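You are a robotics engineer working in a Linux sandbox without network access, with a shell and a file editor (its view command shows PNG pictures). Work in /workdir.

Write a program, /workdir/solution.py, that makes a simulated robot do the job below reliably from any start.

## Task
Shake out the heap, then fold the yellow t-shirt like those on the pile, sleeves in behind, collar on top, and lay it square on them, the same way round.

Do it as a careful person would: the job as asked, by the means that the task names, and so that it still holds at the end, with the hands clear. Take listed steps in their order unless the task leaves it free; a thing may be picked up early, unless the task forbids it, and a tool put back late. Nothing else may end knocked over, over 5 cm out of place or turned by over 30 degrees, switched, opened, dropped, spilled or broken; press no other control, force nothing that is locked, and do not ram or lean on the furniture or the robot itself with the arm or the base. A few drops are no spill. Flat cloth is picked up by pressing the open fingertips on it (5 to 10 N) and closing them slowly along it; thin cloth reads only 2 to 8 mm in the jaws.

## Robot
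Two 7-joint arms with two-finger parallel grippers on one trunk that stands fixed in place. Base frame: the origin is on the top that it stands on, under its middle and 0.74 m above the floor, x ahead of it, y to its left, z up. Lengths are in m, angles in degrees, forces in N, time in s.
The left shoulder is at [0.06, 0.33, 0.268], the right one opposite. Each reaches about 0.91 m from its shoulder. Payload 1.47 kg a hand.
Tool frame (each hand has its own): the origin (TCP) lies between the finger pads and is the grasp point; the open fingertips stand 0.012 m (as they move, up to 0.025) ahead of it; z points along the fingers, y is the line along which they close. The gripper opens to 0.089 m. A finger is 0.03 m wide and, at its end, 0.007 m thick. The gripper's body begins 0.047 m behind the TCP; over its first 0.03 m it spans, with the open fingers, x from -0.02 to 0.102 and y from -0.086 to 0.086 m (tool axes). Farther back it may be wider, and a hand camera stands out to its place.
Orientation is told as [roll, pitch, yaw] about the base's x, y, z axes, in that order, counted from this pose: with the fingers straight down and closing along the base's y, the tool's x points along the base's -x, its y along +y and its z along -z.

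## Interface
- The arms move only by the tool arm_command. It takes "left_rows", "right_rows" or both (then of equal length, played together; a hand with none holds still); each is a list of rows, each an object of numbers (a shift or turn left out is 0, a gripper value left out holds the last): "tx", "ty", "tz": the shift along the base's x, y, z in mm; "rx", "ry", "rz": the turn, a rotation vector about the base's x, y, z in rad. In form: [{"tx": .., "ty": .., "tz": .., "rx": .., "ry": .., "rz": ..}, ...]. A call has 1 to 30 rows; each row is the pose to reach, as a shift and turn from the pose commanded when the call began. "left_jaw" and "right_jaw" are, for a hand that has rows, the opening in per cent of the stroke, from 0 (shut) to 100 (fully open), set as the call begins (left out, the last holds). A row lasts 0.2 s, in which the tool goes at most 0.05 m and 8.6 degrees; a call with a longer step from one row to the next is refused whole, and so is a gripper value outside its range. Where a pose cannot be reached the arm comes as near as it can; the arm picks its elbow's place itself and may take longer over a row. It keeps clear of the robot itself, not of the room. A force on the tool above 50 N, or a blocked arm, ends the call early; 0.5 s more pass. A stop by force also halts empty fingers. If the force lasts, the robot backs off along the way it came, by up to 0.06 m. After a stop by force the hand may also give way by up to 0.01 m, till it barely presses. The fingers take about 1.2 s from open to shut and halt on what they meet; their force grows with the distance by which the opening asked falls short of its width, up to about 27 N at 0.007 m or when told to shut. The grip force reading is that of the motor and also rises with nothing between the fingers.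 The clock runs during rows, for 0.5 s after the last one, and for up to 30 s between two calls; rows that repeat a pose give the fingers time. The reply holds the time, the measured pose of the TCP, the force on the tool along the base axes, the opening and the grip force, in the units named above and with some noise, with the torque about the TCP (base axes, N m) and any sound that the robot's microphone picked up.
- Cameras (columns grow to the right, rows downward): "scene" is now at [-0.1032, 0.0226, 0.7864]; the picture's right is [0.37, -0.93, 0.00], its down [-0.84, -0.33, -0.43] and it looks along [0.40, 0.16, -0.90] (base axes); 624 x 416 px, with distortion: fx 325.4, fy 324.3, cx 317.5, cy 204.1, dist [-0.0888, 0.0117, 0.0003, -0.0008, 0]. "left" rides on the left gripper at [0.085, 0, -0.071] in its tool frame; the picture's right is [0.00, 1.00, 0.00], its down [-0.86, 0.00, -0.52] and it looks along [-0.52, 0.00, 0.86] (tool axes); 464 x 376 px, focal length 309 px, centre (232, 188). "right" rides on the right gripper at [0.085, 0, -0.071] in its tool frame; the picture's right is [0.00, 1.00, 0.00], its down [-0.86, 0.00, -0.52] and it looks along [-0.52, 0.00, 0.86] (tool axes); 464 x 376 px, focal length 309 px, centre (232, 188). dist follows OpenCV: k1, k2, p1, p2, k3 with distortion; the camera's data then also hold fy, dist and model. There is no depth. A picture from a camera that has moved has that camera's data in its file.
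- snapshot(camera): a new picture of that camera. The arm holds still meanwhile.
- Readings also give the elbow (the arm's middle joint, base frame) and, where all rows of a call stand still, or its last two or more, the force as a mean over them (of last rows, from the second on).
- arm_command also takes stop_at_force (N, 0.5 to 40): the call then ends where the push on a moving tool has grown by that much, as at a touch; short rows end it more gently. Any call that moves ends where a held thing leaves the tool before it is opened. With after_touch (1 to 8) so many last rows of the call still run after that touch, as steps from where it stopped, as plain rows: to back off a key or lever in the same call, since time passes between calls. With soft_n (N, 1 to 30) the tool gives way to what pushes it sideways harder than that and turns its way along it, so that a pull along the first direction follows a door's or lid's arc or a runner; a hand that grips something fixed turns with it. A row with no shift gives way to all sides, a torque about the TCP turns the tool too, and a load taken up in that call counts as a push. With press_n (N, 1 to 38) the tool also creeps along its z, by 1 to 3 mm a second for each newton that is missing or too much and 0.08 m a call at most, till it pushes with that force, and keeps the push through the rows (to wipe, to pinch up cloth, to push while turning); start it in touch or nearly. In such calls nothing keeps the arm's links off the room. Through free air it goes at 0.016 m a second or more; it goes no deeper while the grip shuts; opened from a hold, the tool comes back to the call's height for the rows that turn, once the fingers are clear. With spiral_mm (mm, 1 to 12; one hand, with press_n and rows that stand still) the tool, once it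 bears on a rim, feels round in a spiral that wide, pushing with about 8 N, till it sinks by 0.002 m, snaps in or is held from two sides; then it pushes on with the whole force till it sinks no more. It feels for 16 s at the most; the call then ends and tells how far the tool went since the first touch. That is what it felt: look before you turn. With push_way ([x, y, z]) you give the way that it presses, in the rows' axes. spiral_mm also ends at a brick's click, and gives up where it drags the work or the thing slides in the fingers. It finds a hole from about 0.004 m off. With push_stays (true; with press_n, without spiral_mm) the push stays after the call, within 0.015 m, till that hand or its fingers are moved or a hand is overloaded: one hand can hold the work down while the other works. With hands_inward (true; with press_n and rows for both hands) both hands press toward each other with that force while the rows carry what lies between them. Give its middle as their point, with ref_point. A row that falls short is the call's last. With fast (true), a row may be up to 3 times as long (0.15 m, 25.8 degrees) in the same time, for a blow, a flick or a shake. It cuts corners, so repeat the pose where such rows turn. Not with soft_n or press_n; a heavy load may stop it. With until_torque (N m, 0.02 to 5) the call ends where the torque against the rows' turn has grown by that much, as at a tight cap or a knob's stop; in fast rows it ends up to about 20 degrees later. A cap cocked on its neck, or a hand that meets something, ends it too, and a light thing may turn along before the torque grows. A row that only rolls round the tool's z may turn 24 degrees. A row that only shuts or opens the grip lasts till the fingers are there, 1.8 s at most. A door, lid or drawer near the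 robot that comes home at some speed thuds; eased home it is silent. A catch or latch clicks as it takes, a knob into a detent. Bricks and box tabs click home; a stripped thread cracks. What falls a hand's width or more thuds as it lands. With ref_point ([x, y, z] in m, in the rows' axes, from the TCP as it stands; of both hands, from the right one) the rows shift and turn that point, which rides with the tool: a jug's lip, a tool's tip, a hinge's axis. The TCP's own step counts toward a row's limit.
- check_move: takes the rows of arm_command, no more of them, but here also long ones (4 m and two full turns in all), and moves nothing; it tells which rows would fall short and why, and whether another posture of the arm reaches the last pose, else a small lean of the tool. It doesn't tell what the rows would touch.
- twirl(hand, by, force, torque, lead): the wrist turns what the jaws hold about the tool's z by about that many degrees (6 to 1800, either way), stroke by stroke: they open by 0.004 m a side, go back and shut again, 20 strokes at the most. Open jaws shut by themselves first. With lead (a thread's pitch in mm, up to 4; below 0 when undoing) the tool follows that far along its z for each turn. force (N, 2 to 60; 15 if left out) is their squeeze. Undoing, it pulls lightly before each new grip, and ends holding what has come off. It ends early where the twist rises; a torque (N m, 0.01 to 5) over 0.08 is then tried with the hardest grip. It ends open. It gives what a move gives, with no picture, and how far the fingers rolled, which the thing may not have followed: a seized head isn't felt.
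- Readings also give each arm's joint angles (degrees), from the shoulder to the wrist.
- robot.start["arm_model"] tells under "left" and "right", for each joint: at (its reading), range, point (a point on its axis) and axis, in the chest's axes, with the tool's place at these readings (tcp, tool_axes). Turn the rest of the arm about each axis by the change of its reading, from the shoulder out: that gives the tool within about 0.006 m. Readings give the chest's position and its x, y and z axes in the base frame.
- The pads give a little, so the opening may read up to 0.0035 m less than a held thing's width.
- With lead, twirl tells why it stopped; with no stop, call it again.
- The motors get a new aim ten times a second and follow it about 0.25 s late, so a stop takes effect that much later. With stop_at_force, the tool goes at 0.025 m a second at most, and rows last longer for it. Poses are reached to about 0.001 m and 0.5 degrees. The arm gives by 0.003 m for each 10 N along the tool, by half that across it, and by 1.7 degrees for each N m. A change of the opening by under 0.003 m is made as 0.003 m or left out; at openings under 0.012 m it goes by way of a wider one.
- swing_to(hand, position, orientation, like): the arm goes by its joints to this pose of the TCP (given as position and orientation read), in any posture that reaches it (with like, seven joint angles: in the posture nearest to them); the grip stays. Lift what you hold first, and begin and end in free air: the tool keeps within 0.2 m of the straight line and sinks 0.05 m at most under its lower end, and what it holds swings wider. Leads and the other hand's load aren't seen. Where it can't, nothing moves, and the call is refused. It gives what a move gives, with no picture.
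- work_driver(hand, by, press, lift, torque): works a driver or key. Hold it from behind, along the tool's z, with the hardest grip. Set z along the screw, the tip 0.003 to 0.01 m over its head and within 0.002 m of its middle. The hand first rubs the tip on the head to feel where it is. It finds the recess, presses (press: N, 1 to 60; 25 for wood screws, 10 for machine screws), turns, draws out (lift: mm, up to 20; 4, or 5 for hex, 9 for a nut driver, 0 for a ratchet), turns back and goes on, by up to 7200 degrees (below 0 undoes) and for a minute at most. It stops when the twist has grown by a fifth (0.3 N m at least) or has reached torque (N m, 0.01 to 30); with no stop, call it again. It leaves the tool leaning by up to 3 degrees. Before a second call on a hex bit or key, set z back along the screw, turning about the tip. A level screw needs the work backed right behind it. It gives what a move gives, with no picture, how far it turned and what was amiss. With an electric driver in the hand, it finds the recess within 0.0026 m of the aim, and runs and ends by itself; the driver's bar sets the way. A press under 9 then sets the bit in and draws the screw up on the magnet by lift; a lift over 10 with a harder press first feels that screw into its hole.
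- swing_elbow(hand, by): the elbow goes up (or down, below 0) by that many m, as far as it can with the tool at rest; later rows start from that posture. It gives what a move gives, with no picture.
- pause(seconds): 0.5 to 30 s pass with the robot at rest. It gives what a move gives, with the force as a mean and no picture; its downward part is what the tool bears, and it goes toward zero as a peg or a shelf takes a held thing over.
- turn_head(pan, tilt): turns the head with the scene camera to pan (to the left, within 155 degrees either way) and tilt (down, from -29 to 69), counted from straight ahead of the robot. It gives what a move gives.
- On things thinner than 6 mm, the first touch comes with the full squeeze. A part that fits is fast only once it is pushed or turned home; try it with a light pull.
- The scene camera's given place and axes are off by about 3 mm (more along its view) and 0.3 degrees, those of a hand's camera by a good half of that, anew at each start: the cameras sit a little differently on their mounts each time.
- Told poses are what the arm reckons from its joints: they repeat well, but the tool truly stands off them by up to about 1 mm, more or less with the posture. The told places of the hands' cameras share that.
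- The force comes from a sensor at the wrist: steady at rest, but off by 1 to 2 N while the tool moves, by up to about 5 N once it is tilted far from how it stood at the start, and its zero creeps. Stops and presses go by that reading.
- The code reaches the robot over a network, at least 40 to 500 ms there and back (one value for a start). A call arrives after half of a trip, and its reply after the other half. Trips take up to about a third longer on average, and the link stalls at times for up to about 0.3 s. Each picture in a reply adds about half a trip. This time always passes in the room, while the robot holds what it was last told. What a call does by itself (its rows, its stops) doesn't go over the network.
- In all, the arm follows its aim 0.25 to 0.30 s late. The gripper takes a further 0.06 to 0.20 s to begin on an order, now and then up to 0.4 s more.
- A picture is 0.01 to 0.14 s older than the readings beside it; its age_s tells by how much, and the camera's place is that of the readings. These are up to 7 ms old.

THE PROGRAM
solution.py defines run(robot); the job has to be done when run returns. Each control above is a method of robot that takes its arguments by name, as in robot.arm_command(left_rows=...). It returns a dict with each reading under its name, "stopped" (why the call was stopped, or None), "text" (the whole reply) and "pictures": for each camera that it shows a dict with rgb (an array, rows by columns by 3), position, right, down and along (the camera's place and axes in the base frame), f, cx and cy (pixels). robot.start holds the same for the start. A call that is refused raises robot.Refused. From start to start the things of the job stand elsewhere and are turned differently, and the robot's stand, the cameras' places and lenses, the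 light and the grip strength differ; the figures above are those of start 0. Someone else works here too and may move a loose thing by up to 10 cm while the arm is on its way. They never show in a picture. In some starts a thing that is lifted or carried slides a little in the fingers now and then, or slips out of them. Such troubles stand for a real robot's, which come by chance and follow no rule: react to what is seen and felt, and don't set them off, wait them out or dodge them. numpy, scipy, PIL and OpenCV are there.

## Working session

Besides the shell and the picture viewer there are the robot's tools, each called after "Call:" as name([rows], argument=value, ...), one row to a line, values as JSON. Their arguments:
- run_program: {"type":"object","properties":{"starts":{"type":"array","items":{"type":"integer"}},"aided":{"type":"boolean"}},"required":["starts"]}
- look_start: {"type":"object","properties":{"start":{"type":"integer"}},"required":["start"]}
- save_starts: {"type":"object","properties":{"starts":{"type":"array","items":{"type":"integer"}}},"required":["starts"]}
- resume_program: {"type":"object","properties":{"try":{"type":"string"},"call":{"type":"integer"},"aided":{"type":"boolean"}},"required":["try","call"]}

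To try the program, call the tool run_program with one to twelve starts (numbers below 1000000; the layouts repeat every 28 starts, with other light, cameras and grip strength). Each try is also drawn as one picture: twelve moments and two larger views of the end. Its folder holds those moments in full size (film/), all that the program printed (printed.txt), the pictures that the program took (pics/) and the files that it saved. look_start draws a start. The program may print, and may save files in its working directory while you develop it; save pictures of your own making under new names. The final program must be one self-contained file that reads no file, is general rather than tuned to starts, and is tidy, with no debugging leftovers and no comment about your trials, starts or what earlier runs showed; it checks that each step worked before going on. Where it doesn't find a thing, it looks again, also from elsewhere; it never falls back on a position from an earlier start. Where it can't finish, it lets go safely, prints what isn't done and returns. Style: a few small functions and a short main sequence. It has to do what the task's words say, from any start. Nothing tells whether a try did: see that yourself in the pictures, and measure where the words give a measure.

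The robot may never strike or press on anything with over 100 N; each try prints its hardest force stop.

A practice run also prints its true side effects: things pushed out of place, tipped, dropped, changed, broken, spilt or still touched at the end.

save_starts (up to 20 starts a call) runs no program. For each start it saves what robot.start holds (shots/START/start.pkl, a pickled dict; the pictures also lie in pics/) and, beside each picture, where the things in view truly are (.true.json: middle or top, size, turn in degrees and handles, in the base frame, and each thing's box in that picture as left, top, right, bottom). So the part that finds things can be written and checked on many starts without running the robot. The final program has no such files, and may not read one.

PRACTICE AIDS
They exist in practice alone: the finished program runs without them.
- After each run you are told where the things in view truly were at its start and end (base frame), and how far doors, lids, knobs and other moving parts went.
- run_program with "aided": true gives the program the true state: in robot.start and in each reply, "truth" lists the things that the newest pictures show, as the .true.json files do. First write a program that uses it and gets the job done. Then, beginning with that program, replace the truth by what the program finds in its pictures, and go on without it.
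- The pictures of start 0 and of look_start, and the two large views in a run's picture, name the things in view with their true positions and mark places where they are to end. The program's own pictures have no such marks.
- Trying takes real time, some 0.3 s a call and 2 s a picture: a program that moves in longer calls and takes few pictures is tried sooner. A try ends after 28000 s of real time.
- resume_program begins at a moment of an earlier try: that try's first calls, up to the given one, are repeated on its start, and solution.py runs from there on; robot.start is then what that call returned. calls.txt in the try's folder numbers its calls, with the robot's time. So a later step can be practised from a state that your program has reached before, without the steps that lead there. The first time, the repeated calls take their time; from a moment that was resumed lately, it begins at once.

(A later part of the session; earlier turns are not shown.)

```bash
cd /workdir; cat src/d_steps.py src/e_main.py
```

```text
# ---------------------------------------------------------------- holding and laying

def plan_lay(site, span, hang, options, folded=False, angle_cost=lambda angle: 0):
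    """Where to lay cloth that hangs from the hands: the pose at which they end, facing away from the robot,
    and the sense in which they get there. Each option is a sense and the spots that are to be pinched next.
    Folded cloth has to lie level and be let go right at the table."""
    lying = site.cloth_cost + folded * 400 * site.drape
    ending = lack(site.from_edge, 0, 0.04) + folded * lack(site.from_pile, 0.075, 0.012).clip(max=12)
    plans = []
    for sense, next_spots in options:
        covered = lattice(-sense * np.linspace(0, hang, 7), np.linspace(-0.17, 0.17, 9))
        terms = [(lying, covered), (10 * site.drape, covered[-2:]),
                 (ending, lattice([0], np.linspace(-span, span, 9) / 2))]
        for hand, spots in zip(HANDS, next_spots):
            track = lattice(-sense * np.linspace(-0.03, hang, 6), [SIDE[hand] * span / 2])
            terms += [(site.pinch_cost[hand], spots), (2 * site.hand_cost[hand], track)]
        pose, cost = cheapest_pose(terms, (0.4, 0.0), 0.36, 0.01, np.arange(-70, 71, 5),
                                   lambda angle: 0.15 * (angle / 60) ** 4 + angle_cost(angle))
        plans.append((cost, pose, sense))
    return min(plans, key=lambda plan: plan[0])[1:]


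def hover_over(arms, pinches, line, ends):
    """Bring the hands above their pinches, turned so that the wrists can follow the pair to this line
    and over these ends, and so that the cameras are out of the way."""
    left, right = (pinches[hand][:2] for hand in HANDS)
    turning = line - 90 - wrap(azimuth(left - right) - 90)

    def strain(hand, turn):
        start = wrist_turn(hand, pinches[hand], turn)
        bearings = [azimuth(end + SIDE[hand] * unit(line) * length(left - right) / 2 - SHOULDER[hand][:2])
                    for end in ends]
        most = max(abs(start), *(abs(start + turning + wrap(turn - start - bearing)) for bearing in bearings))
        camera = pinches[hand][:2] + 0.1 * unit(turn)
        crowded = min(length(camera - (left + right) / 2) + 0.05, length(camera)) < 0.1
        return most + 60 * crowded + 1000 * (most > 168)

    choices = product(*(pinches[hand][2] + np.array([90, -90]) for hand in HANDS))
    for turns in sorted(choices, key=lambda turns: sum(map(strain, HANDS, turns))):
        if sum(map(strain, HANDS, turns)) < 1000 and all(
                arms.swing(hand, [*pinches[hand][:2], HOVER, turn, 0, 0])
                and arms.can_reach(hand, [*pinches[hand][:2], 0.005, turn, 0, 0]) for hand, turn in zip(HANDS, turns)):
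            return
        arms.park()
    raise Setback("the hands cannot get to the cloth")


def bring_hand(arms, site, spot, turns):
    """Bring the better placed hand above the spot, with its camera toward one of these sides; gives that hand."""
    for hand in sorted(HANDS, key=lambda hand: at(site.hand_cost[hand], spot)):
        for turn in sorted(turns, key=lambda turn: abs(wrist_turn(hand, spot, turn))):
            if arms.swing(hand, [*spot, HOVER, turn, 0, 0]):
                return hand
    raise Setback("no hand can get there")


def pinch(arms, site, shirt, spots, opening, two_layers=None):
    """Press the open fingertips on the cloth and close them along it, again if they catch too little.
    One hand may be named that has to catch two layers."""
    for tries_left in (2, 1, 0):
        heights = {hand: at(site.floor, spot) + 0.008 for hand, spot in spots.items()}
        arms.move({hand: [*spot, heights[hand]] for hand, spot in spots.items()}, jaw=opening)
        arms.stay(spots, 7 if max(heights.values()) < 0.025 else 24, press_n=8)
        arms.stay(spots, 4, jaw=0, press_n=8)
        thin = tries_left and two_layers in spots and arms.reading[two_layers + "_finger_gap"] < 0.0042
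        spots = {hand: spot + 0.006 * unit(azimuth(centre_of(shirt.mask) - spot)) for hand, spot in spots.items()
                 if not arms.holds(hand) or (thin and hand == two_layers)}
        if not spots:
            return
        arms.stay(spots, 1, jaw=opening)
        arms.shift(spots, [0, 0, 0.04])
    raise Setback("the fingers did not catch the cloth")


def take(arms, site, shirt, pinches, line, ends, opening, two_layers=None):
    arms.stay(HANDS, 1, jaw=opening)
    hover_over(arms, pinches, line, ends)
    site.check_unmoved()
    pinch(arms, site, shirt, {hand: pinches[hand][:2] for hand in HANDS}, opening, two_layers)


def check_held(arms):
    if not all(map(arms.holds, HANDS)):
        raise Setback("the cloth slipped out of the fingers")


def pull_taut(arms, most, force):
    """Draw the hands apart until the cloth between them pulls, then ease off."""
    check_held(arms)
    arms.raise_elbows()
    middle, line, span = arms.pair()
    if most > span:
        arms.carry([[*middle, line, most]], step=0.01, stop_at_force=force)
        middle, line, span = arms.pair()
        arms.carry([[*middle, line, span - 0.008]])


def shake(arms):
    swing = np.array([*unit(arms.pair()[1] - 90) * 0.03, 0, 0, 0, 0])
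    strokes = (1, 1, -1, -1, 1, 1, -1, -1, 0, 0, 0)
    arms.play({hand: [arms.way[hand] + stroke * swing for stroke in strokes] for hand in HANDS}, fast=True)
    check_held(arms)


def let_go(arms, way):
    """Open a little and stroke on, which lays the pinched ridges flat, then rise."""
    arms.stay(HANDS, 1, jaw=25)
    arms.shift(HANDS, [*way * 0.035, 0], step=0.015)
    arms.shift(HANDS, [0, 0, 0.04], step=0.02)
    withdraw(arms, HANDS)


def withdraw(arms, hands):
    """Open the fingers wide and rise clear of everything, as far as the arms can."""
    with suppress(Setback):
        arms.move({hand: [*arms.way[hand][:2], max(arms.way[hand][2], HOVER)] for hand in hands}, jaw=100)


def lay(arms, site, pose, sense, hang):
    """Let the lower edge touch down and draw the hands down and away from it, toward the pose.
    They clear the pile and stay level with each other, so that the cloth is not pulled askew."""
    middle, _, span = arms.pair()
    along, way = -sense * np.linspace(hang, 0, int(hang / 0.005)), sense * unit(pose[2])
    swept = place(pose, lattice(along, np.linspace(span / 2, -span / 2, 16)))
    ground = at(site.drape, swept).mean(axis=1)
    room = at(site.from_pile, np.hstack([swept, swept + 0.02 * way])).min(axis=1)
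    hanging = hang - np.r_[0, np.cumsum(np.hypot(np.diff(along), np.diff(ground)))]
    heights = np.maximum(ground + hanging + np.minimum(hanging, 0.02), np.interp(room, (0.028, 0.045), (0.07, 0.01)))
    path = [[*place(pose, (along[step], 0)), heights[step]] for step in np.flatnonzero(hanging > -0.004)[::-6][::-1]]
    arms.carry([[*path[0][:2], max(middle[2], path[0][2]), pose[2] + 90], *path], step=0.045)
    check_held(arms)
    let_go(arms, way)


def draw_out(arms, site, hand):
    """Lay cloth that hangs from one hand down in a long strip across a free part of the table."""
    terms = [(site.pinch_cost[hand], lattice([-0.03, 0.03], [0.2 * side])) for hand, side in SIDE.items()]
    pose, _ = cheapest_pose([*terms, (site.cloth_cost, lattice([-0.06, 0.06], np.linspace(-0.2, 0.2, 9)))],
                            STAGE, 0.24, 0.02, np.arange(-60, 61, 10))
    start, end = place(pose, [(0, -0.15 * SIDE[hand]), (0, 0.21 * SIDE[hand])])
    arms.move({hand: [[*arms.way[hand][:2], HIGH], [*start, HIGH]]})
    arms.raise_elbows()
    arms.move({hand: [[*start, 0.38], [*end, at(site.floor, end) + 0.02]]})


def put_down(arms, site):
    """Let go of whatever is held; cloth that hangs is first laid on the table."""
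    arms.sync(HANDS)
    hanging = [hand for hand in HANDS if arms.holds(hand) and arms.way[hand][2] > 0.04]
    for hand in sorted(HANDS, key=lambda hand: hand in hanging[:1]):
        with suppress(Setback):
            if hand in hanging[:1]:
                draw_out(arms, site, hand)
        with suppress(Setback):
            arms.stay([hand], 1, jaw=max(40, min(arms.reading[hand + "_finger_gap"] * 1100, 100)))
            arms.shift([hand], [0, 0, 0.03])
        withdraw(arms, [hand])
        arms.park([hand])


def pluck(arms, site, shirt):
    """Take the shirt with one hand and draw it out, so that it leaves the pile and its corners come apart."""
    rim = GRID[np.abs(depth_inside(shirt.mask) - 0.014) < CELL]
    spot = rim[at(np.minimum(*site.pinch_cost.values()), rim).argmin()]
    if lies_on_pile(site, shirt):
        spot = place(site.pile, (0.04, 0))
    hand = bring_hand(arms, site, spot, closing_way(site, spot, 90)[2] + np.array([90, -90]))
    pinch(arms, site, shirt, {hand: spot}, 35)
    arms.shift([hand], [0, 0, 0.1])
    put_down(arms, site)


# ---------------------------------------------------------------- shaking out

def tips_of(mask):
    """The corners of the mask's outline and how pointed each is: 0 on a straight edge, 1 at a right angle."""
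    border = GRID[tuple(contour_of(mask)[:, 0, ::-1].T)]
    walked = np.cumsum(length(border - np.roll(border, 1, axis=0)))
    sharpness = (0.52 - at(blur(mask, 0.016), border)) / 0.24
    tips = [sharpness.argmax()]
    for index in np.argsort(-sharpness):
        apart = np.abs(walked[tips] - walked[index])
        if sharpness[index] > 0.3 and (np.minimum(apart, walked[-1] - apart) > 0.058).all():
            tips.append(index)
    return border[tips], sharpness[tips]


def grain_of(shirt):
    """The way in which most of the cloth's folds run."""
    slope_x, slope_y = np.gradient(blur(np.log(shirt.view.sum(axis=-1) + 10), 0.002))
    slopes = (slope_x + 1j * slope_y)[depth_inside(shirt.mask) > 0.012]
    return 90 + np.angle(np.sum(slopes ** 2 / (np.abs(slopes) + 1e-9)), deg=True) / 2


def by_hands(site, first, second):
    """The two spots shared out between the hands, and what that costs."""
    options = []
    for left, right in ((first, second), (second, first)):
        crossed = lack(-abs(wrap(azimuth(left[:2] - right[:2]) - 95)), -60, 40)
        cost = at(site.pinch_cost["left"], left[:2]) + at(site.pinch_cost["right"], right[:2]) + crossed
        options.append(({"left": left, "right": right}, float(cost)))
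    return min(options, key=lambda option: option[1])


def hem_likeness(mask, first, second):
    """How well the cloth from these two tips inward fills a strip as wide as the hem, from 0 to 1."""
    span = length(first - second)
    edge = np.array([*(first + second) / 2, azimuth(first - second) + 90])
    points = lattice(np.arange(-0.035, 0.16, 0.01), np.arange(-0.07, span + 0.07, 0.01) - span / 2)
    strip = (points[..., 0] > 0) & (np.abs(points[..., 1]) < span / 2)
    cloth = at(mask, place(edge, points * (np.sign(local(edge, centre_of(mask))[0]), 1)))
    return (cloth & strip).sum() / (cloth | strip).sum() - 2 * max(abs(span - 0.3) - 0.03, 0)


def choose_corners(site, shirt, held, spread):
    """A spot at a corner for each hand, and whether these look like the hem's. Of a heap the pointed ends
    of its folds are taken. Once the shirt has hung open, the tips that hung lowest are true corners."""
    tips, sharpness = tips_of(shirt.mask)
    drop = np.zeros(len(tips)) if held is None else np.abs(local([*held[0], azimuth(held[0] - held[1])], tips)[:, 1])
    kept = np.zeros(len(tips), bool) if held is None else length(tips[:, None] - held).min(axis=1) < 0.07
    trust = np.maximum(1 + (drop - drop.max()) / 0.1, 0.4 * kept)
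    grain, options = grain_of(shirt), []
    for pair in map(list, combinations(range(len(tips)), 2)):
        between = np.subtract(*tips[pair])
        spots, cost = by_hands(site, *(centre_of(shirt.mask & (length(GRID - tip) < 0.028)) for tip in tips[pair]))
        if spread or drop.max() > 0.17:
            hem = hem_likeness(shirt.mask, *tips[pair])
            merit = (5 * max(hem, 0.5) + 0.5 * sharpness[pair].clip(max=1).sum() - 2 * abs(length(between) - WIDTH)
                     + (0 if spread else 1.5 * trust[pair].sum() - 9 * kept[pair].all()) - lack(-cost, -2, 2))
        else:
            hem, askew = 0, np.sin(np.radians(azimuth(between) - grain)) ** 12
            merit = (length(between) / WIDTH) ** 3 + 3 * sharpness[pair].clip(max=0.67).sum() - askew - lack(-cost, -9, 3)
        if length(between) > 0.19:
            options.append((merit, spots, hem > 0.75))
    if not options:
        raise Setback("no two corners lie far enough apart")
    return max(options, key=lambda option: option[0])[1:]


def closing_way(site, spot, line):
    """The pinch at this spot: the fingers close along the line unless one would land on the pile."""
    terms = [(lack(site.from_pile, 0.04, 0.02), lattice([-0.025, 0.025], [-0.012, 0.012]))]
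    return cheapest_pose(terms, spot, 0, 1, line + np.arange(-90, 90, 15),
                         lambda angle: 0.3 * np.sin(np.radians(angle - line)) ** 2)[0]


def shake_out(arms, site, shirt, held, spread, turn_over):
    """Lift the shirt by two corners, shake it and lay it down; gives where these corners now lie."""
    spots, is_hem = choose_corners(site, shirt, held, spread)
    between = spots["left"] - spots["right"]
    line, room = azimuth(between), between * max(0.183 / length(between) - 1, 0) / 2
    pinches = {hand: closing_way(site, spots[hand] + SIDE[hand] * room, line) for hand in HANDS}
    take(arms, site, shirt, pinches, 90, [STAGE], 35)
    middle, line, _ = arms.pair()
    toward = centre_of(shirt.mask) - middle[:2]
    arms.carry([[*middle[:2] + 0.6 * toward, 0.1 + length(toward), line], [*STAGE, HIGH, np.clip(line, 70, 110)]])
    pull_taut(arms, 0.6, 2.0)
    shake(arms)
    span = arms.pair()[2]
    hang, senses = 0.26 if span > 0.37 else 0.4, [1, -1]
    if is_hem and span < 0.35:
        turning = np.sign(toward @ unit(line - 90))
        senses = [turning if turn_over else 1]
        next_spots = np.array([(0.165 - 0.02 * senses[0] * turning, 0.125)])
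    elif 0.37 < span < 0.45:
        next_spots = np.array([(hang - 0.025, 0.11), (hang - 0.025, 0.19)])
    else:
        next_spots = np.array([(hang - 0.04, 0.06), (0, span / 2)])
    options = [(sense, [next_spots * (-sense, side) for side in SIDE.values()]) for sense in senses]
    pose, sense = plan_lay(site, span, hang, options)
    lay(arms, site, pose, sense, hang)
    return place(pose, [(0, span / 2), (0, -span / 2)])


# ---------------------------------------------------------------- folding

def find_flat(site, shirt):
    """The pose of the place for the fold across, pointing to the collar, if the shirt lies spread out face up;
    and whether it lies spread out face down instead."""
    if area_of(shirt.mask) < 0.62 * AREA:
        return None, False
    fits = []
    for scale in (0.85, 0.92, 0.99):
        pose, match = fit_outline(shirt.mask, [line * (scale, 1) for line in FLAT_OUTLINE], 0.064, site.table)
        seam, clearness = find_seam(shirt.view, shirt.mask, pose, 0.22 * scale - 0.065)
        fits.append((clearness > 0.68, match, np.array([*place(pose, (seam[0] - SEAM_TO_FOLD, 0)), pose[2]])))
    face_up, match, flat = max(fits, key=lambda fit: fit[:2])
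    if face_up and match > 0.45:
        return flat, False
    return None, match > 0.68 and area_of(shirt.mask) > 0.72 * AREA


def reach_over_pile(site, first, across):
    """How far the arms reach to lay a crease there, the first hand holding the collar's end."""
    return max(length(place(site.pile, (0.085 if hand == first else -0.1, across)) - SHOULDER[hand][:2])
               for hand in HANDS)


def collar_hand(site):
    """The hand that can best hold the collar's end while the shirt is laid across the pile."""
    def cost(hand):
        reach = max(reach_over_pile(site, hand, across) for across in (-CREASE, CREASE))
        return (wrap(site.pile[2] - 180 + 90 * SIDE[hand]) / 100) ** 4 + lack(-reach, -0.7, 0.12)
    return min(HANDS, key=cost)


def crease_sides(site):
    """The long sides of the pile on which the hands may end: the nearer one, and the other if it is in easy reach."""
    reach = {side: reach_over_pile(site, collar_hand(site), side * CREASE) for side in (-1, 1)}
    return [side for side in reach if reach[side] < 0.72 or reach[side] <= reach[-side]]


def crease_spots(side, first, fold=0):
    """Where each hand holds a side crease of the shirt folded in half."""
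    return np.array([(fold + (0.185 if hand == first else 0.012), side * CREASE) for hand in HANDS])


def middle_pinches(site, shirt, flat):
    """A pinch on the fold across near each side edge."""
    pinches = []
    for side, edge in zip((-1, 1), extent(shirt.mask, flat, 1, -0.03, 0.015)):
        spots = place(flat, [(0, side * across) for across in np.linspace(0.1, min(side * edge - 0.019, 0.143), 20)])
        pinches.append(np.array([*spots[max((at(site.from_edge, spots) > 0.028).sum() - 1, 0)], flat[2]]))
    return by_hands(site, *pinches)


def fold_in_half(arms, site, shirt, flat):
    """Lift the shirt by its middle and lay it down with the collar's half on top; gives the way to the collar."""
    pinches, _ = middle_pinches(site, shirt, flat)
    left, right = (pinches[hand][:2] for hand in HANDS)
    sense = -np.sign(unit(azimuth(left - right) - 90) @ unit(flat[2]))
    hang, first = 0.215, collar_hand(site)
    held_at = (0.03, local(flat, (left + right) / 2)[1])
    options = [(sense, -sense * (crease_spots(side, first) - held_at)) for side in crease_sides(site)]
    pose, _ = plan_lay(site, length(left - right), hang, options, True,
                       lambda angle: (wrap(angle + 90 * sense + 90 * SIDE[first] - 90) / 85) ** 6)
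    take(arms, site, shirt, pinches, pose[2] + 90, [pose[:2], place(pose, (-sense * hang, 0))], 50)
    middle, line, _ = arms.pair()
    arms.carry([[*middle[:2], hang + 0.1, line]], step=0.03)
    pull_taut(arms, WIDTH, 1.5)
    lay(arms, site, pose, sense, hang)
    return azimuth(-sense * unit(pose[2]))


def find_half(site, shirt, heading):
    """The pose of the fold below the collar, pointing to it, if the shirt lies in half with the collar on top."""
    if not 0.38 < area_of(shirt.mask) / AREA < 0.64:
        return None
    pose, match = fit_outline(shirt.mask, HALF_OUTLINE, 0.16, site.table, heading + np.arange(-40, 41, 4))
    seam, clearness = find_seam(shirt.view, shirt.mask, pose, SEAM_TO_FOLD)
    half = np.array([*place(pose, (0, seam[1] / 2)), pose[2]])
    fold, top = extent(shirt.mask, half, 0, 0, CREASE)
    return half if match > 0.5 and clearness > 0.65 and abs(top - fold - PILE_LENGTH) < 0.028 else None


def slide_pile(arms, site, by):
    """Push the board sideways with the open fingertips."""
    way = np.sign(by) * unit(site.pile[2] + 90)
    start, before = site.pile[:2] - way * (BOARD_WIDTH / 2 + 0.045), site.pile
    hand = bring_hand(arms, site, start, [azimuth(-way)])
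    arms.move({hand: [*start, -0.009]}, jaw=100, step=0.03)
    arms.shift([hand], [*way * (abs(by) + 0.03), 0], step=0.01)
    arms.shift([hand], [*-way * 0.03, 0])
    withdraw(arms, [hand])
    arms.park()
    site.pile = before + [*way * abs(by), 0]
    site.measure_pile()
    site.slid += local(before, site.pile[:2])[1]


def pile_slide(site, shirt):
    """How far the pile has to be drawn sideways for the arms to reach its far side; 0 if cloth lies in the way."""
    reach = {side: reach_over_pile(site, collar_hand(site), side * CREASE) for side in (-1, 1)}
    near, excess = min(reach, key=reach.get), max(reach.values()) - 0.82
    by = near * min(1.1 * excess, 0.14)
    swept = place(site.pile, lattice(np.linspace(-0.14, 0.14, 15), np.linspace(0, by + near * 0.13, 15)))
    return by if excess > 0.03 and not at(shirt.mask, swept).any() else 0


def lay_on_pile(arms, site, shirt, half):
    """Lift the half by a side crease, turn its other side under on the pile and lay the rest over it."""
    site.measure_pile()
    first = collar_hand(site)
    side = min((-1, 1), key=lambda side: lack(-reach_over_pile(site, first, side * CREASE), -0.62, 0.1) + sum(
        at(site.pinch_cost[hand], spot) for hand, spot in zip(HANDS, place(half, crease_spots(side, first)))))
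    spots = crease_spots(side, first, extent(shirt.mask, half, 0, side * CREASE, 0.02)[0])
    along = spots[:, 0].mean() - extent(shirt.mask, half, 0, 0, CREASE)[1] / 2 + 0.013
    line = 90 + wrap(site.pile[2] + 90 * SIDE[first] - 180)
    path = [[*place(site.pile, (along, side * across)), PILE_TOP + height, line - side * twist]
            for across, height, twist in WAY_OVER_PILE]
    pinches = {hand: np.array([*place(half, spot), half[2] + 90]) for hand, spot in zip(HANDS, spots)}
    take(arms, site, shirt, pinches, line, [np.array(point[:2]) for point in path], 50, first)
    middle, start_line, _ = arms.pair()
    inward = -side * unit(half[2] + 90)
    arms.carry([[*middle[:2] + inward * 0.06, middle[2] + 0.2, start_line], [*middle[:2] + inward * 0.08, 0.41]],
               step=0.03)
    arms.raise_elbows()
    arms.carry(path[:1])
    shake(arms)
    arms.stay(HANDS, 8)
    arms.carry(path[1:], step=0.02)
    let_go(arms, side * unit(site.pile[2] + 90))
    arms.park()
    pat_flat(arms, site, -side)


def pat_flat(arms, site, side):
    """Press down the crease that was turned under, which stands higher than the pinched one."""
    spots = place(site.pile, [(-0.015, side * 0.068), (-0.05, side * 0.064)])
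    hand = bring_hand(arms, site, spots[0], site.pile[2] + np.array([90, -90]))
    for spot in spots:
        arms.move({hand: [[*spot, PILE_TOP + 0.065], [*spot, PILE_TOP + 0.015]]}, jaw=60)
        arms.stay([hand], 7, press_n=7)
        arms.shift([hand], [0, 0, 0.055])
    withdraw(arms, [hand])


# ---------------------------------------------------------------- finishing

def lies_on_pile(site, shirt):
    return area_of(shirt.mask) < 0.42 * AREA and (site.from_pile[shirt.mask] < 0.04).mean() > 0.75


def as_packet(site, shirt):
    """The shirt seen at the height at which it lies on the pile."""
    view = from_above(shirt.picture, PILE_TOP + 0.018)
    return Shirt(filled(contour_of(is_yellow(view, site))), view, shirt.picture)


def jutting(site, packet):
    """Where cloth sticks out most from the packet's sides or bottom: a pose on the pile's edge that points
    outward, and by how much."""
    found = []
    for turn, half, offsets in ((90, PILE_WIDTH / 2, np.arange(-0.08, 0.096, 0.006)),
                                (180, PILE_LENGTH / 2, np.arange(-0.084, 0.085, 0.006)),
                                (270, PILE_WIDTH / 2, np.arange(-0.095, 0.08, 0.006))):
        pose = site.pile + [0, 0, turn]
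        edge = np.array([extent(packet.mask, pose, 0, offset, 0.004)[1] for offset in offsets])
        beyond = edge - np.clip(np.percentile(edge, 40), half - 0.006, half + 0.015)
        offset = offsets[beyond > beyond.max() - 0.002]
        found.append((beyond.max(), np.array([*place(pose, (half, offset[len(offset) // 2])), pose[2]])))
    return max(found, key=lambda jut: jut[0])


def tuck_in(arms, site, pose, by):
    """Scoop cloth that sticks out there back over the pile's edge with the closed fingers."""
    start, edge, brink, end = place(pose, [(by + 0.035, 0), (0.016, 0), (0.006, 0), (-0.007, 0)])
    hand = bring_hand(arms, site, start, pose[2] + np.array([90, -90]))
    arms.stay([hand], 1, jaw=0)
    arms.move({hand: [*start, PILE_TOP - 0.006]})
    arms.move({hand: [[*edge, PILE_TOP - 0.004], *([*spot, PILE_TOP + 0.005] for spot in (brink, end, start))]},
              step=0.01)
    arms.move({hand: [*start, HOVER]})
    withdraw(arms, [hand])


def roughness(packet, where):
    """The depth of the strongest shading there that is finer than the packet's rounding."""
    brightness, cloth = np.log(packet.view[..., :2].sum(axis=-1) + 10), depth_inside(packet.mask)
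    smooth = blur(brightness * (cloth > 0.004), 0.006) / (blur(cloth > 0.004, 0.006) + 1e-6)
    return np.percentile(np.abs(blur(brightness, 0.0015) - smooth)[where & (cloth > 0.007)], 99.3)


def flaws(site, packet):
    """The packet's measures, each as a share of what a neat fold allows."""
    points = local(site.pile, GRID[packet.mask])
    ends = np.array([extent(packet.mask, site.pile, 0, across, 0.02) for across in (-0.045, 0.045)])
    sides = np.array([extent(packet.mask, site.pile, 1, along, 0.02) for along in (-0.07, 0, 0.06)])
    off = np.r_[ends * (-1, 1) - PILE_LENGTH / 2, sides * (-1, 1) - PILE_WIDTH / 2]
    corners = [(ends[:, 0].mean(), side) for side in sides.mean(axis=0)]
    seam, clearness = find_seam(packet.view, packet.mask, site.pile, PILE_LENGTH / 2 - 0.07)
    return {"edges": max(np.abs(off).max(), site.from_pile[packet.mask].max()) / 0.025,
            "size": np.abs(off.sum(axis=1)).max() / 0.025,
            "cloth sticking out": jutting(site, packet)[0] / 0.015,
            "corners": max(length(points - corner).min() for corner in corners) / 0.035,
            "collar": max(abs(seam[1] - sides[2].mean()) / 0.025, 0.4 / max(clearness, 0.1)),
            "wrinkles": roughness(packet, local(site.pile, GRID)[..., 0] < 0.03) / 0.1}


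def square_up(arms, site, shirt):
    """Tuck in what sticks out of the shirt on the pile; gives the flaws that it then has."""
    for _ in range(3):
        by, pose = jutting(site, as_packet(site, shirt))
        if not 0.01 < by < 0.028:
            break
        tuck_in(arms, site, pose, by)
        shirt = site.look()
    return flaws(site, as_packet(site, shirt))


# ---------------------------------------------------------------- the job

def fold(arms, site):
    """Look, take the step that the shirt's state calls for, and look again. A packet that is only just
    neat is folded anew while there are holds to spare. Gives the flaws of the packet that is left."""
    held, heading, setbacks = None, None, 0
    for holds_left in range(HOLDS, -1, -1):
        try:
            shirt = site.look()
            if lies_on_pile(site, shirt):
                found = square_up(arms, site, shirt)
                if holds_left < 9 or max(found.values()) < np.interp(holds_left, (9, HOLDS - 10), (1, 0.8)):
                    return found
            if not holds_left:
                break
            half = None if heading is None else find_half(site, shirt, heading)
            flat, face_down = find_flat(site, shirt)
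            if lies_on_pile(site, shirt) or setbacks >= 2:
                held, heading = None, None
                pluck(arms, site, shirt)
            elif half is not None and pile_slide(site, shirt):
                slide_pile(arms, site, pile_slide(site, shirt))
            elif half is not None:
                lay_on_pile(arms, site, shirt, half)
            elif flat is not None and middle_pinches(site, shirt, flat)[1] < 5:
                held, heading = None, fold_in_half(arms, site, shirt, flat)
            else:
                held, heading = shake_out(arms, site, shirt, held, face_down or flat is not None, face_down), None
            setbacks = 0
        except Setback as problem:
            print("Trying again:", problem)
            setbacks += 1
            if any(map(arms.holds, HANDS)):
                held = None
            put_down(arms, site)
    return None


def run(robot):
    arms = Arms(robot)
    try:
        site = Site(arms)
        found = fold(arms, site)
        if abs(site.slid) > 0.015:
            slide_pile(arms, site, -site.slid)
            found = found and flaws(site, as_packet(site, site.look()))
        if not found:
            raise Setback("the shirt could not be folded")
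        if max(found.values()) > 1:
            raise Setback("the shirt lies on the pile, but not neatly: " + max(found, key=found.get))
        print("Done: the shirt lies folded on the pile.")
    except Setback as problem:
        withdraw(arms, HANDS)
        print("Not done:", problem)
```

```bash
cd /workdir; cat src/harness.py src/devrun.py src/stereo.py src/exp8.py src/exp5.py tmp/build.sh tmp/sub.py; cat tmp/t_plan.py; ls runs | tail -30; diff src_v5/d_steps.py src/d_steps.py | head -150
```

```text
# ================================================================ practice harness
import os, time, pickle, traceback
LOG = open("log.txt", "w"); T0 = time.time(); START = int(os.getcwd().split("start")[-1]) if "start" in os.getcwd() else 0
class Spy:
    def __init__(s, r): s.r = r; s.start = r.start; s.Refused = r.Refused; s.t = 0; s.truth = r.start.get("truth"); s.n = 0; s.all = {}
    def __getattr__(s, name):
        def call(**k):
            s.n += 1
            try: rep = getattr(s.r, name)(**k)
            except s.r.Refused as e:
                log("REFUSED", name, rnd(k) if name == "swing_to" else "", e); raise
            s.t = rep.get("time_s", s.t)
            if name == "snapshot" and rep.get("truth"):
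                for t in rep["truth"]: s.all[t["name"]] = t
                s.truth = list(s.all.values())
            extra = [l for l in rep["text"].splitlines() if not l.startswith(("time_s", "left_", "right_", "chest", "head", "left joints", "right joints", "truth", "every row", "taken")) and "changed by as much" not in l]
            if extra and name != "snapshot": log("  TEXT", name, str(extra)[:400])
            return rep
        return call
SPY = None
def log(*a): print("[%d %.0f r%.0f]" % (SPY.n, SPY.t, time.time() - T0), *a, file=LOG, flush=True)
def rnd(v):
    if isinstance(v, dict): return {k: rnd(x) for k, x in v.items()}
    if isinstance(v, (list, tuple)): return [rnd(x) for x in v]
    if isinstance(v, (np.ndarray, float, np.floating)): return np.round(np.asarray(v, float), 3).tolist() if np.size(v) < 30 else "..."
    return v
def state(arms, tag):
    L = arms.reading
    log(tag, *["%s %s gap=%.4f F=%s q=%s |" % (h[0], np.round(arms.way[h], 3).tolist(), L[h + "_finger_gap"], L[h + "_wrist_force"], np.round(L[h + "_joint angles"]).astype(int).tolist()) for h in HANDS])
def truth(name="yellow t-shirt"):
    for t in SPY.truth or []:
        if t["name"] == name: return t
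def traced(name, before=False, after=False):
    f = globals()[name]
    def g(*a, **k):
        if before: state(a[0], "before " + name)
        r = f(*a, **k)
        if after: state(a[0], "after " + name)
        if not before and not after: log(name, "->", rnd(r))
        return r
    globals()[name] = g
for n in ("plan_lay", "find_flat", "find_half", "fit_outline", "find_seam", "middle_pinches", "choose_corners", "flaws", "jutting"): traced(n)
for n in ("pinch", "pull_taut"): traced(n, after=True)
for n in ("let_go", "put_down"): traced(n, before=True)
_re = Arms.raise_elbows
def raise_elbows(arms):
    q = [np.round(arms.reading[h + "_joint angles"][:4]).tolist() for h in HANDS]; _re(arms)
    p = [np.round(arms.reading[h + "_joint angles"][:4]).tolist() for h in HANDS]
    if p != q: log("elbows", q, p)
Arms.raise_elbows = raise_elbows
_stay = Arms.stay
def stay(arms, hands, rows, **k):
    _stay(arms, hands, rows, **k)
    if k.get("jaw") == 0: log("closed", {h: (arms.reading[h + "_finger_gap"], round(arms.way[h][2], 3)) for h in hands})
Arms.stay = stay
_init = Setback.__init__
def init(self, *a): _init(self, *a); log("SETBACK", a, [f.name + ":%d" % f.lineno for f in traceback.extract_stack()[-7:-1]])
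Setback.__init__ = init
LOOKS = []
_look = Site.look
def look(site, *a, **k):
    shirt = _look(site, *a, **k); t = truth()
    log("LOOK", len(LOOKS), "area %.2f" % (area_of(shirt.mask) / AREA), "pile", rnd(site.pile), {k: t[k] for k in ("top_z", "lies_open")} if t else "",
        [(u["name"].split()[-2][:4], u["centre"][:2], round(u["yaw"] + 90)) for u in SPY.truth or [] if u["name"] != "yellow t-shirt" and "yaw" in u])
    LOOKS.append(dict(shirt=np.packbits(shirt.mask), picture=dict(shirt.picture), truth=SPY.truth, pile=site.pile, table=np.packbits(site.table), call=SPY.n, pinches=None))
    pickle.dump(LOOKS, open("looks.pkl", "wb"))
    return shirt
Site.look = look
_take = take
def take(arms, site, shirt, pinches, *a, **k):
    log("TAKE", rnd(pinches), rnd(a[0])); LOOKS[-1]["pinches"] = pinches; LOOKS[-1]["pile2"] = site.pile; pickle.dump(LOOKS, open("looks.pkl", "wb"))
    return _take(arms, site, shirt, pinches, *a, **k)

HOLDS = 18
_run = run
def run(robot):
    global SPY
    SPY = Spy(robot)
    try: _run(SPY)
    except Exception as e:
        log(traceback.format_exc()); print("aborted", repr(e))
PAIRS = []
def stereo(arms, site, tag):
    spot = site.pile[:2]; pics = []
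    hand = min(HANDS, key=lambda hand: abs(length(spot - SHOULDER[hand][:2]) - 0.45))
    turn = azimuth(spot - SHOULDER[hand][:2]); lean = unit(turn) * CAMERA_TILT
    for k, off in enumerate((-0.05, 0.0, 0.05)):
        tip = np.array([*spot + unit(turn + 90) * off - unit(turn) * 0.03, 0.36]) - tool_rotation(turn, lean).apply(CAMERA)
        if k == 0: assert arms.swing(hand, [*tip, turn, *lean])
        else: arms.move({hand: tip}, jaw=100); arms.stay([hand], 2)
        pics.append(dict(arms.picture(hand)))
    PAIRS.append((tag, site.pile, pics, truth())); pickle.dump(PAIRS, open("stereo.pkl", "wb"))
    log("STEREO", tag, truth() and truth()["top_z"])
    arms.park([hand])
# force one redo: the first packet is always rejected
_sq = square_up; SEEN = []
def square_up(arms, site, shirt):
    r = _sq(arms, site, shirt); SEEN.append(r); log("SQUARE", rnd(r))
    return dict(r, forced=2.0) if len(SEEN) == 1 else dict(forced=0.1)
WAY_OVER_PILE = [[(0.06, 0.35, 4), (-0.097, 0.18, 4), (-0.035, 0.148, 3), (0.01, 0.105, 2), (0.042, 0.057, 1), (0.056, 0.028, 0), (0.068, 0.018, 0)],
                 [(0.06, 0.35, 4), (-0.097, 0.18, 4), (-0.031, 0.16, 3), (0.023, 0.12, 2), (0.056, 0.064, 1), (0.068, 0.018, 0)]][START % 2]
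_sq = square_up
def square_up(arms, site, shirt):
    r = _sq(arms, site, shirt); log("SQUARE", r); return True
#!/bin/bash
# usage: build.sh exp|dev|final
cd /workdir
case $1 in
 exp) cat src/{a_base,b_arms,c_see,d_steps,harness,exp}.py > solution.py;;
 dev) cat src/{a_base,b_arms,c_see,d_steps,e_main,harness,devrun}.py > solution.py;;
 final) cat src/{a_base,b_arms,c_see,d_steps,e_main}.py > solution.py;;
esac
cat src/{a_base,b_arms,c_see,d_steps}.py > tmp/m.py; [ -f src/e_main.py ] && cat src/e_main.py >> tmp/m.py
python3 -m py_compile solution.py && wc -l solution.py
[ "$1" = exp2 ] && cat src/{a_base,b_arms,c_see,d_steps,e_main,harness,exp2,devrun}.py > solution.py && python3 -m py_compile solution.py
true
[ "$1" = res ] && cat src/{a_base,b_arms,c_see,d_steps,e_main,harness,$2,res}.py > solution.py && python3 -m py_compile solution.py
true
[ "$1" = with ] && cat src/{a_base,b_arms,c_see,d_steps,e_main,harness,stereo,$2,devrun}.py > solution.py && python3 -m py_compile solution.py
true
def sub(path, old, new):
    s=open(path).read(); assert s.count(old)==1,(path,old,s.count(old)); open(path,'w').write(s.replace(old,new))
def swap(path, start, end, new):
    s=open(path).read(); i=s.index(start); j=s.index(end,i+1) if end else len(s); open(path,'w').write(s[:i]+new+s[j:])
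A,B,C,D,E,H='src/a_base.py','src/b_arms.py','src/c_see.py','src/d_steps.py','src/e_main.py','src/harness.py'
import sys,json,time; sys.path.insert(0,'/workdir/tmp')
from m import *
import m, draw_lay as D
def site_of(k):
    l=D.L[str(k)]; s=Site.__new__(Site); T=D.table(l)
    s.table=cv2.fillPoly(np.zeros(GRID.shape[:2],np.uint8),[np.rint((T-GRID[0,0])/CELL).astype(np.int32)[:,::-1]],1)>0
    s.pile=np.array([*l['pile'][:2],l['pile'][2]+90]); s.draw_charts(); return s
if __name__=='__main__':
  for which in (0,1,2):
    ims=[]
    for k in (0,1,2,4,6,10,11,13,15,19,22,24,25,26):
        s=site_of(k); im=D.base(k); first=collar_hand(s)
        nc=lambda a:0; care=False
        if which==0: span,hang,opts=0.41,0.26,[(e,[lattice([0.235],[0.11,0.19])*(-e,q) for q in (1,-1)]) for e in (1,-1)]
        if which==1: span,hang,opts=0.29,0.40,[(1,[(-0.165,0.125),(-0.165,-0.125)])]
        if which==2: span,hang,care,opts,nc=0.29,0.215,True,[(1,-(crease_spots(e,first)-(0.03,0))) for e in crease_sides(s)],lambda angle:(wrap(angle+90+90*SIDE[first]-90)/85)**6
        pose,sense=plan_lay(s,span,hang,opts,care,nc)
        opts=[(o[0],[np.reshape(q,(-1,2))[-1] for q in o[1]]) for o in opts]; nxt=min([o[1] for o in opts if o[0]==sense],key=lambda o:sum(at(s.pinch_cost[h],place(pose,q)) for h,q in zip(HANDS,o))); nx=lambda e:dict(zip(HANDS,nxt))
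        cv2.polylines(im,[D.px(place(pose,[(0,.16),(0,-.16),(-sense*hang,-.16),(-sense*hang,.16)]))],True,(0,220,250),2)
        for h in HANDS:
            col=(255,0,0) if h=='left' else (255,0,255)
            cv2.line(im,*[tuple(p) for p in D.px(place(pose,[(0,SIDE[h]*span/2),(-sense*hang,SIDE[h]*span/2)])).tolist()],col,1)
            cv2.circle(im,tuple(D.px(place(pose,nx(sense)[h]))[0].tolist()),4,col,-1)
        cv2.putText(im,'%d %d %s %.2f'%(pose[2],sense,first[0],sum(at(s.pinch_cost[h],place(pose,nx(sense)[h])) for h in HANDS)),(170,35),0,0.5,(0,0,0),1)
        ims.append(im[20:230,40:310])
    cv2.imwrite('/workdir/tmp/p%d.png'%which,np.vstack([np.hstack(ims[i:i+7]) for i in range(0,14,7)]))
  cv2.imwrite('/workdir/tmp/a.png',np.vstack([cv2.imread('/workdir/tmp/p%d.png'%w) for w in (0,1,2)]))
034_start360
034_start361
034_start362
034_start363
034_start364
034_start366
035_start365
035_start367
035_start369
035_start370
035_start372
035_start373
035_start378
035_start379
035_start380
035_start382
035_start383
035_start391
036_start392
036_start395
036_start398
036_start400
036_start401
036_start402
036_start405
036_start406
036_start408
036_start410
036_start411
036_start418
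122c122
<     Each hand keeps clear of what lies under its half of the cloth."""
---
>     They clear the pile and stay level with each other, so that the cloth is not pulled askew."""
124,132c124,130
<     along = -sense * np.linspace(hang, 0, int(hang / 0.005))
<     swept = place(pose, lattice(along, np.linspace(span / 2, -span / 2, 16))).reshape(len(along), 2, 8, 2)
<     ground, floor = (at(chart, swept).max(axis=2) for chart in (site.drape, site.floor))
<     hanging = hang - np.r_[0, np.cumsum(np.hypot(np.diff(along), np.diff(ground.mean(axis=1))))]
<     path = []
<     for index in np.flatnonzero(hanging > -0.004)[::-6][::-1]:
<         left, right = np.maximum(ground[index] + hanging[index] + min(hanging[index], 0.02), floor[index])
<         path.append([*place(pose, (along[index], 0)), (left + right) / 2, pose[2] + 90,
<                      span - 0.2 * abs(left - right), left - right])
---
>     along, way = -sense * np.linspace(hang, 0, int(hang / 0.005)), sense * unit(pose[2])
>     swept = place(pose, lattice(along, np.linspace(span / 2, -span / 2, 16)))
>     ground = at(site.drape, swept).mean(axis=1)
>     room = at(site.from_pile, np.hstack([swept, swept + 0.02 * way])).min(axis=1)
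>     hanging = hang - np.r_[0, np.cumsum(np.hypot(np.diff(along), np.diff(ground)))]
>     heights = np.maximum(ground + hanging + np.minimum(hanging, 0.02), np.interp(room, (0.028, 0.045), (0.07, 0.01)))
>     path = [[*place(pose, (along[step], 0)), heights[step]] for step in np.flatnonzero(hanging > -0.004)[::-6][::-1]]
135c133
<     let_go(arms, sense * unit(pose[2]))
---
>     let_go(arms, way)
306c304
<         return (wrap(site.pile[2] - 180 + 90 * SIDE[hand]) / 100) ** 4 + lack(-reach, -0.7, 0.14)
---
>         return (wrap(site.pile[2] - 180 + 90 * SIDE[hand]) / 100) ** 4 + lack(-reach, -0.7, 0.12)
377,378c375,376
<     near, excess = min(reach, key=reach.get), max(reach.values()) - 0.84
<     by = near * min(1.1 * excess, 0.13)
---
>     near, excess = min(reach, key=reach.get), max(reach.values()) - 0.82
>     by = near * min(1.1 * excess, 0.14)
383,387c381,388
< def lay_on_pile(arms, site, shirt, pose, spots, shift, opening):
<     """Lift the shirt by a side crease, turn its other side under on the pile and lay the rest over it.
<     The spots are in the frame of the pose, which points to the collar; the whole way is shifted along the pile
<     and toward the held side."""
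<     first, side = collar_hand(site), np.sign(spots[0, 1])
---
> def lay_on_pile(arms, site, shirt, half):
>     """Lift the half by a side crease, turn its other side under on the pile and lay the rest over it."""
>     site.measure_pile()
>     first = collar_hand(site)
>     side = min((-1, 1), key=lambda side: lack(-reach_over_pile(site, first, side * CREASE), -0.62, 0.1) + sum(
>         at(site.pinch_cost[hand], spot) for hand, spot in zip(HANDS, place(half, crease_spots(side, first)))))
>     spots = crease_spots(side, first, extent(shirt.mask, half, 0, side * CREASE, 0.02)[0])
>     along = spots[:, 0].mean() - extent(shirt.mask, half, 0, 0, CREASE)[1] / 2 + 0.013
389,395c390,393
< 
<     def over(across, height, twist=0):
<         return [*place(site.pile, (shift[0], side * (across + shift[1]))), PILE_TOP + height, line - side * twist]
< 
<     path = [over(0.06, 0.35, 4), over(-0.097, 0.18, 4), over(0.048, 0.028), over(0.068, 0.018)]
<     pinches = {hand: np.array([*place(pose, spot), pose[2] + 90]) for hand, spot in zip(HANDS, spots)}
<     take(arms, site, shirt, pinches, line, [np.array(point[:2]) for point in path], opening, first)
---
>     path = [[*place(site.pile, (along, side * across)), PILE_TOP + height, line - side * twist]
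>             for across, height, twist in WAY_OVER_PILE]
>     pinches = {hand: np.array([*place(half, spot), half[2] + 90]) for hand, spot in zip(HANDS, spots)}
>     take(arms, site, shirt, pinches, line, [np.array(point[:2]) for point in path], 50, first)
397c395
<     inward = -side * unit(pose[2] + 90)
---
>     inward = -side * unit(half[2] + 90)
410,428d407
< def fold_onto_pile(arms, site, shirt, half):
<     """Take the half by the side crease that suits the arms best and lay it on the pile; gives that side."""
<     site.measure_pile()
<     first = collar_hand(site)
<     side = min((-1, 1), key=lambda side: lack(-reach_over_pile(site, first, side * CREASE), -0.62, 0.1) + sum(
<         at(site.pinch_cost[hand], spot) for hand, spot in zip(HANDS, place(half, crease_spots(side, first)))))
<     spots = crease_spots(side, first, extent(shirt.mask, half, 0, side * CREASE, 0.02)[0])
<     offset = spots[:, 0].mean() - extent(shirt.mask, half, 0, 0, CREASE)[1] / 2 + 0.013
<     lay_on_pile(arms, site, shirt, half, spots, (offset, 0), 50)
<     return side
< 
< 
< def lay_again(arms, site, packet, side):
<     """Take the packet up from the pile by the crease that was held before, and lay it anew."""
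<     fold = extent(packet.mask, site.pile, 0, side * 0.06, 0.012)[0]
<     spots = crease_spots(side, collar_hand(site), fold + 0.004) * (1, 0.9)
<     lay_on_pile(arms, site, packet, site.pile, spots, (-0.004, 0.008), 38)
< 
< 
461c440
<         beyond = edge - np.clip(np.percentile(edge, 40), half - 0.006, half + 0.008)
---
>         beyond = edge - np.clip(np.percentile(edge, 40), half - 0.006, half + 0.015)
479,484c458,471
< def is_neat(site, packet):
<     """Whether the packet's edges follow those of the pile and its collar shows in the middle."""
<     ends = [extent(packet.mask, site.pile, 0, across, 0.02) for across in (-0.045, 0.045)]
<     sides = [extent(packet.mask, site.pile, 1, along, 0.02) for along in (-0.07, 0, 0.06)]
<     error = max(np.abs(np.multiply(edges, (-1, 1)) - size / 2).max()
<                 for edges, size in ((ends, PILE_LENGTH), (sides, PILE_WIDTH)))
---
> def roughness(packet, where):
>     """The depth of the strongest shading there that is finer than the packet's rounding."""
>     brightness, cloth = np.log(packet.view[..., :2].sum(axis=-1) + 10), depth_inside(packet.mask)
>     smooth = blur(brightness * (cloth > 0.004), 0.006) / (blur(cloth > 0.004, 0.006) + 1e-6)
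>     return np.percentile(np.abs(blur(brightness, 0.0015) - smooth)[where & (cloth > 0.007)], 99.3)
> 
> 
> def flaws(site, packet):
>     """The packet's measures, each as a share of what a neat fold allows."""
>     points = local(site.pile, GRID[packet.mask])
>     ends = np.array([extent(packet.mask, site.pile, 0, across, 0.02) for across in (-0.045, 0.045)])
>     sides = np.array([extent(packet.mask, site.pile, 1, along, 0.02) for along in (-0.07, 0, 0.06)])
>     off = np.r_[ends * (-1, 1) - PILE_LENGTH / 2, sides * (-1, 1) - PILE_WIDTH / 2]
>     corners = [(ends[:, 0].mean(), side) for side in sides.mean(axis=0)]
486,487c473,478
<     return (error < 0.025 and site.from_pile[packet.mask].max() < 0.027 and jutting(site, packet)[0] < 0.014
<             and clearness > 0.55 and abs(seam[1]) < 0.025)
---
>     return {"edges": max(np.abs(off).max(), site.from_pile[packet.mask].max()) / 0.025,
>             "size": np.abs(off.sum(axis=1)).max() / 0.025,
>             "cloth sticking out": jutting(site, packet)[0] / 0.015,
>             "corners": max(length(points - corner).min() for corner in corners) / 0.035,
>             "collar": max(abs(seam[1] - sides[2].mean()) / 0.025, 0.4 / max(clearness, 0.1)),
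>             "wrinkles": roughness(packet, local(site.pile, GRID)[..., 0] < 0.03) / 0.1}
491c482
<     """Tuck in what sticks out of the shirt on the pile; gives whether it then lies neatly."""
---
>     """Tuck in what sticks out of the shirt on the pile; gives the flaws that it then has."""
494c485
<         if not 0.007 < by < 0.04:
---
>         if not 0.01 < by < 0.028:
498c489
<     return is_neat(site, as_packet(site, shirt))
---
>     return flaws(site, as_packet(site, shirt))
```

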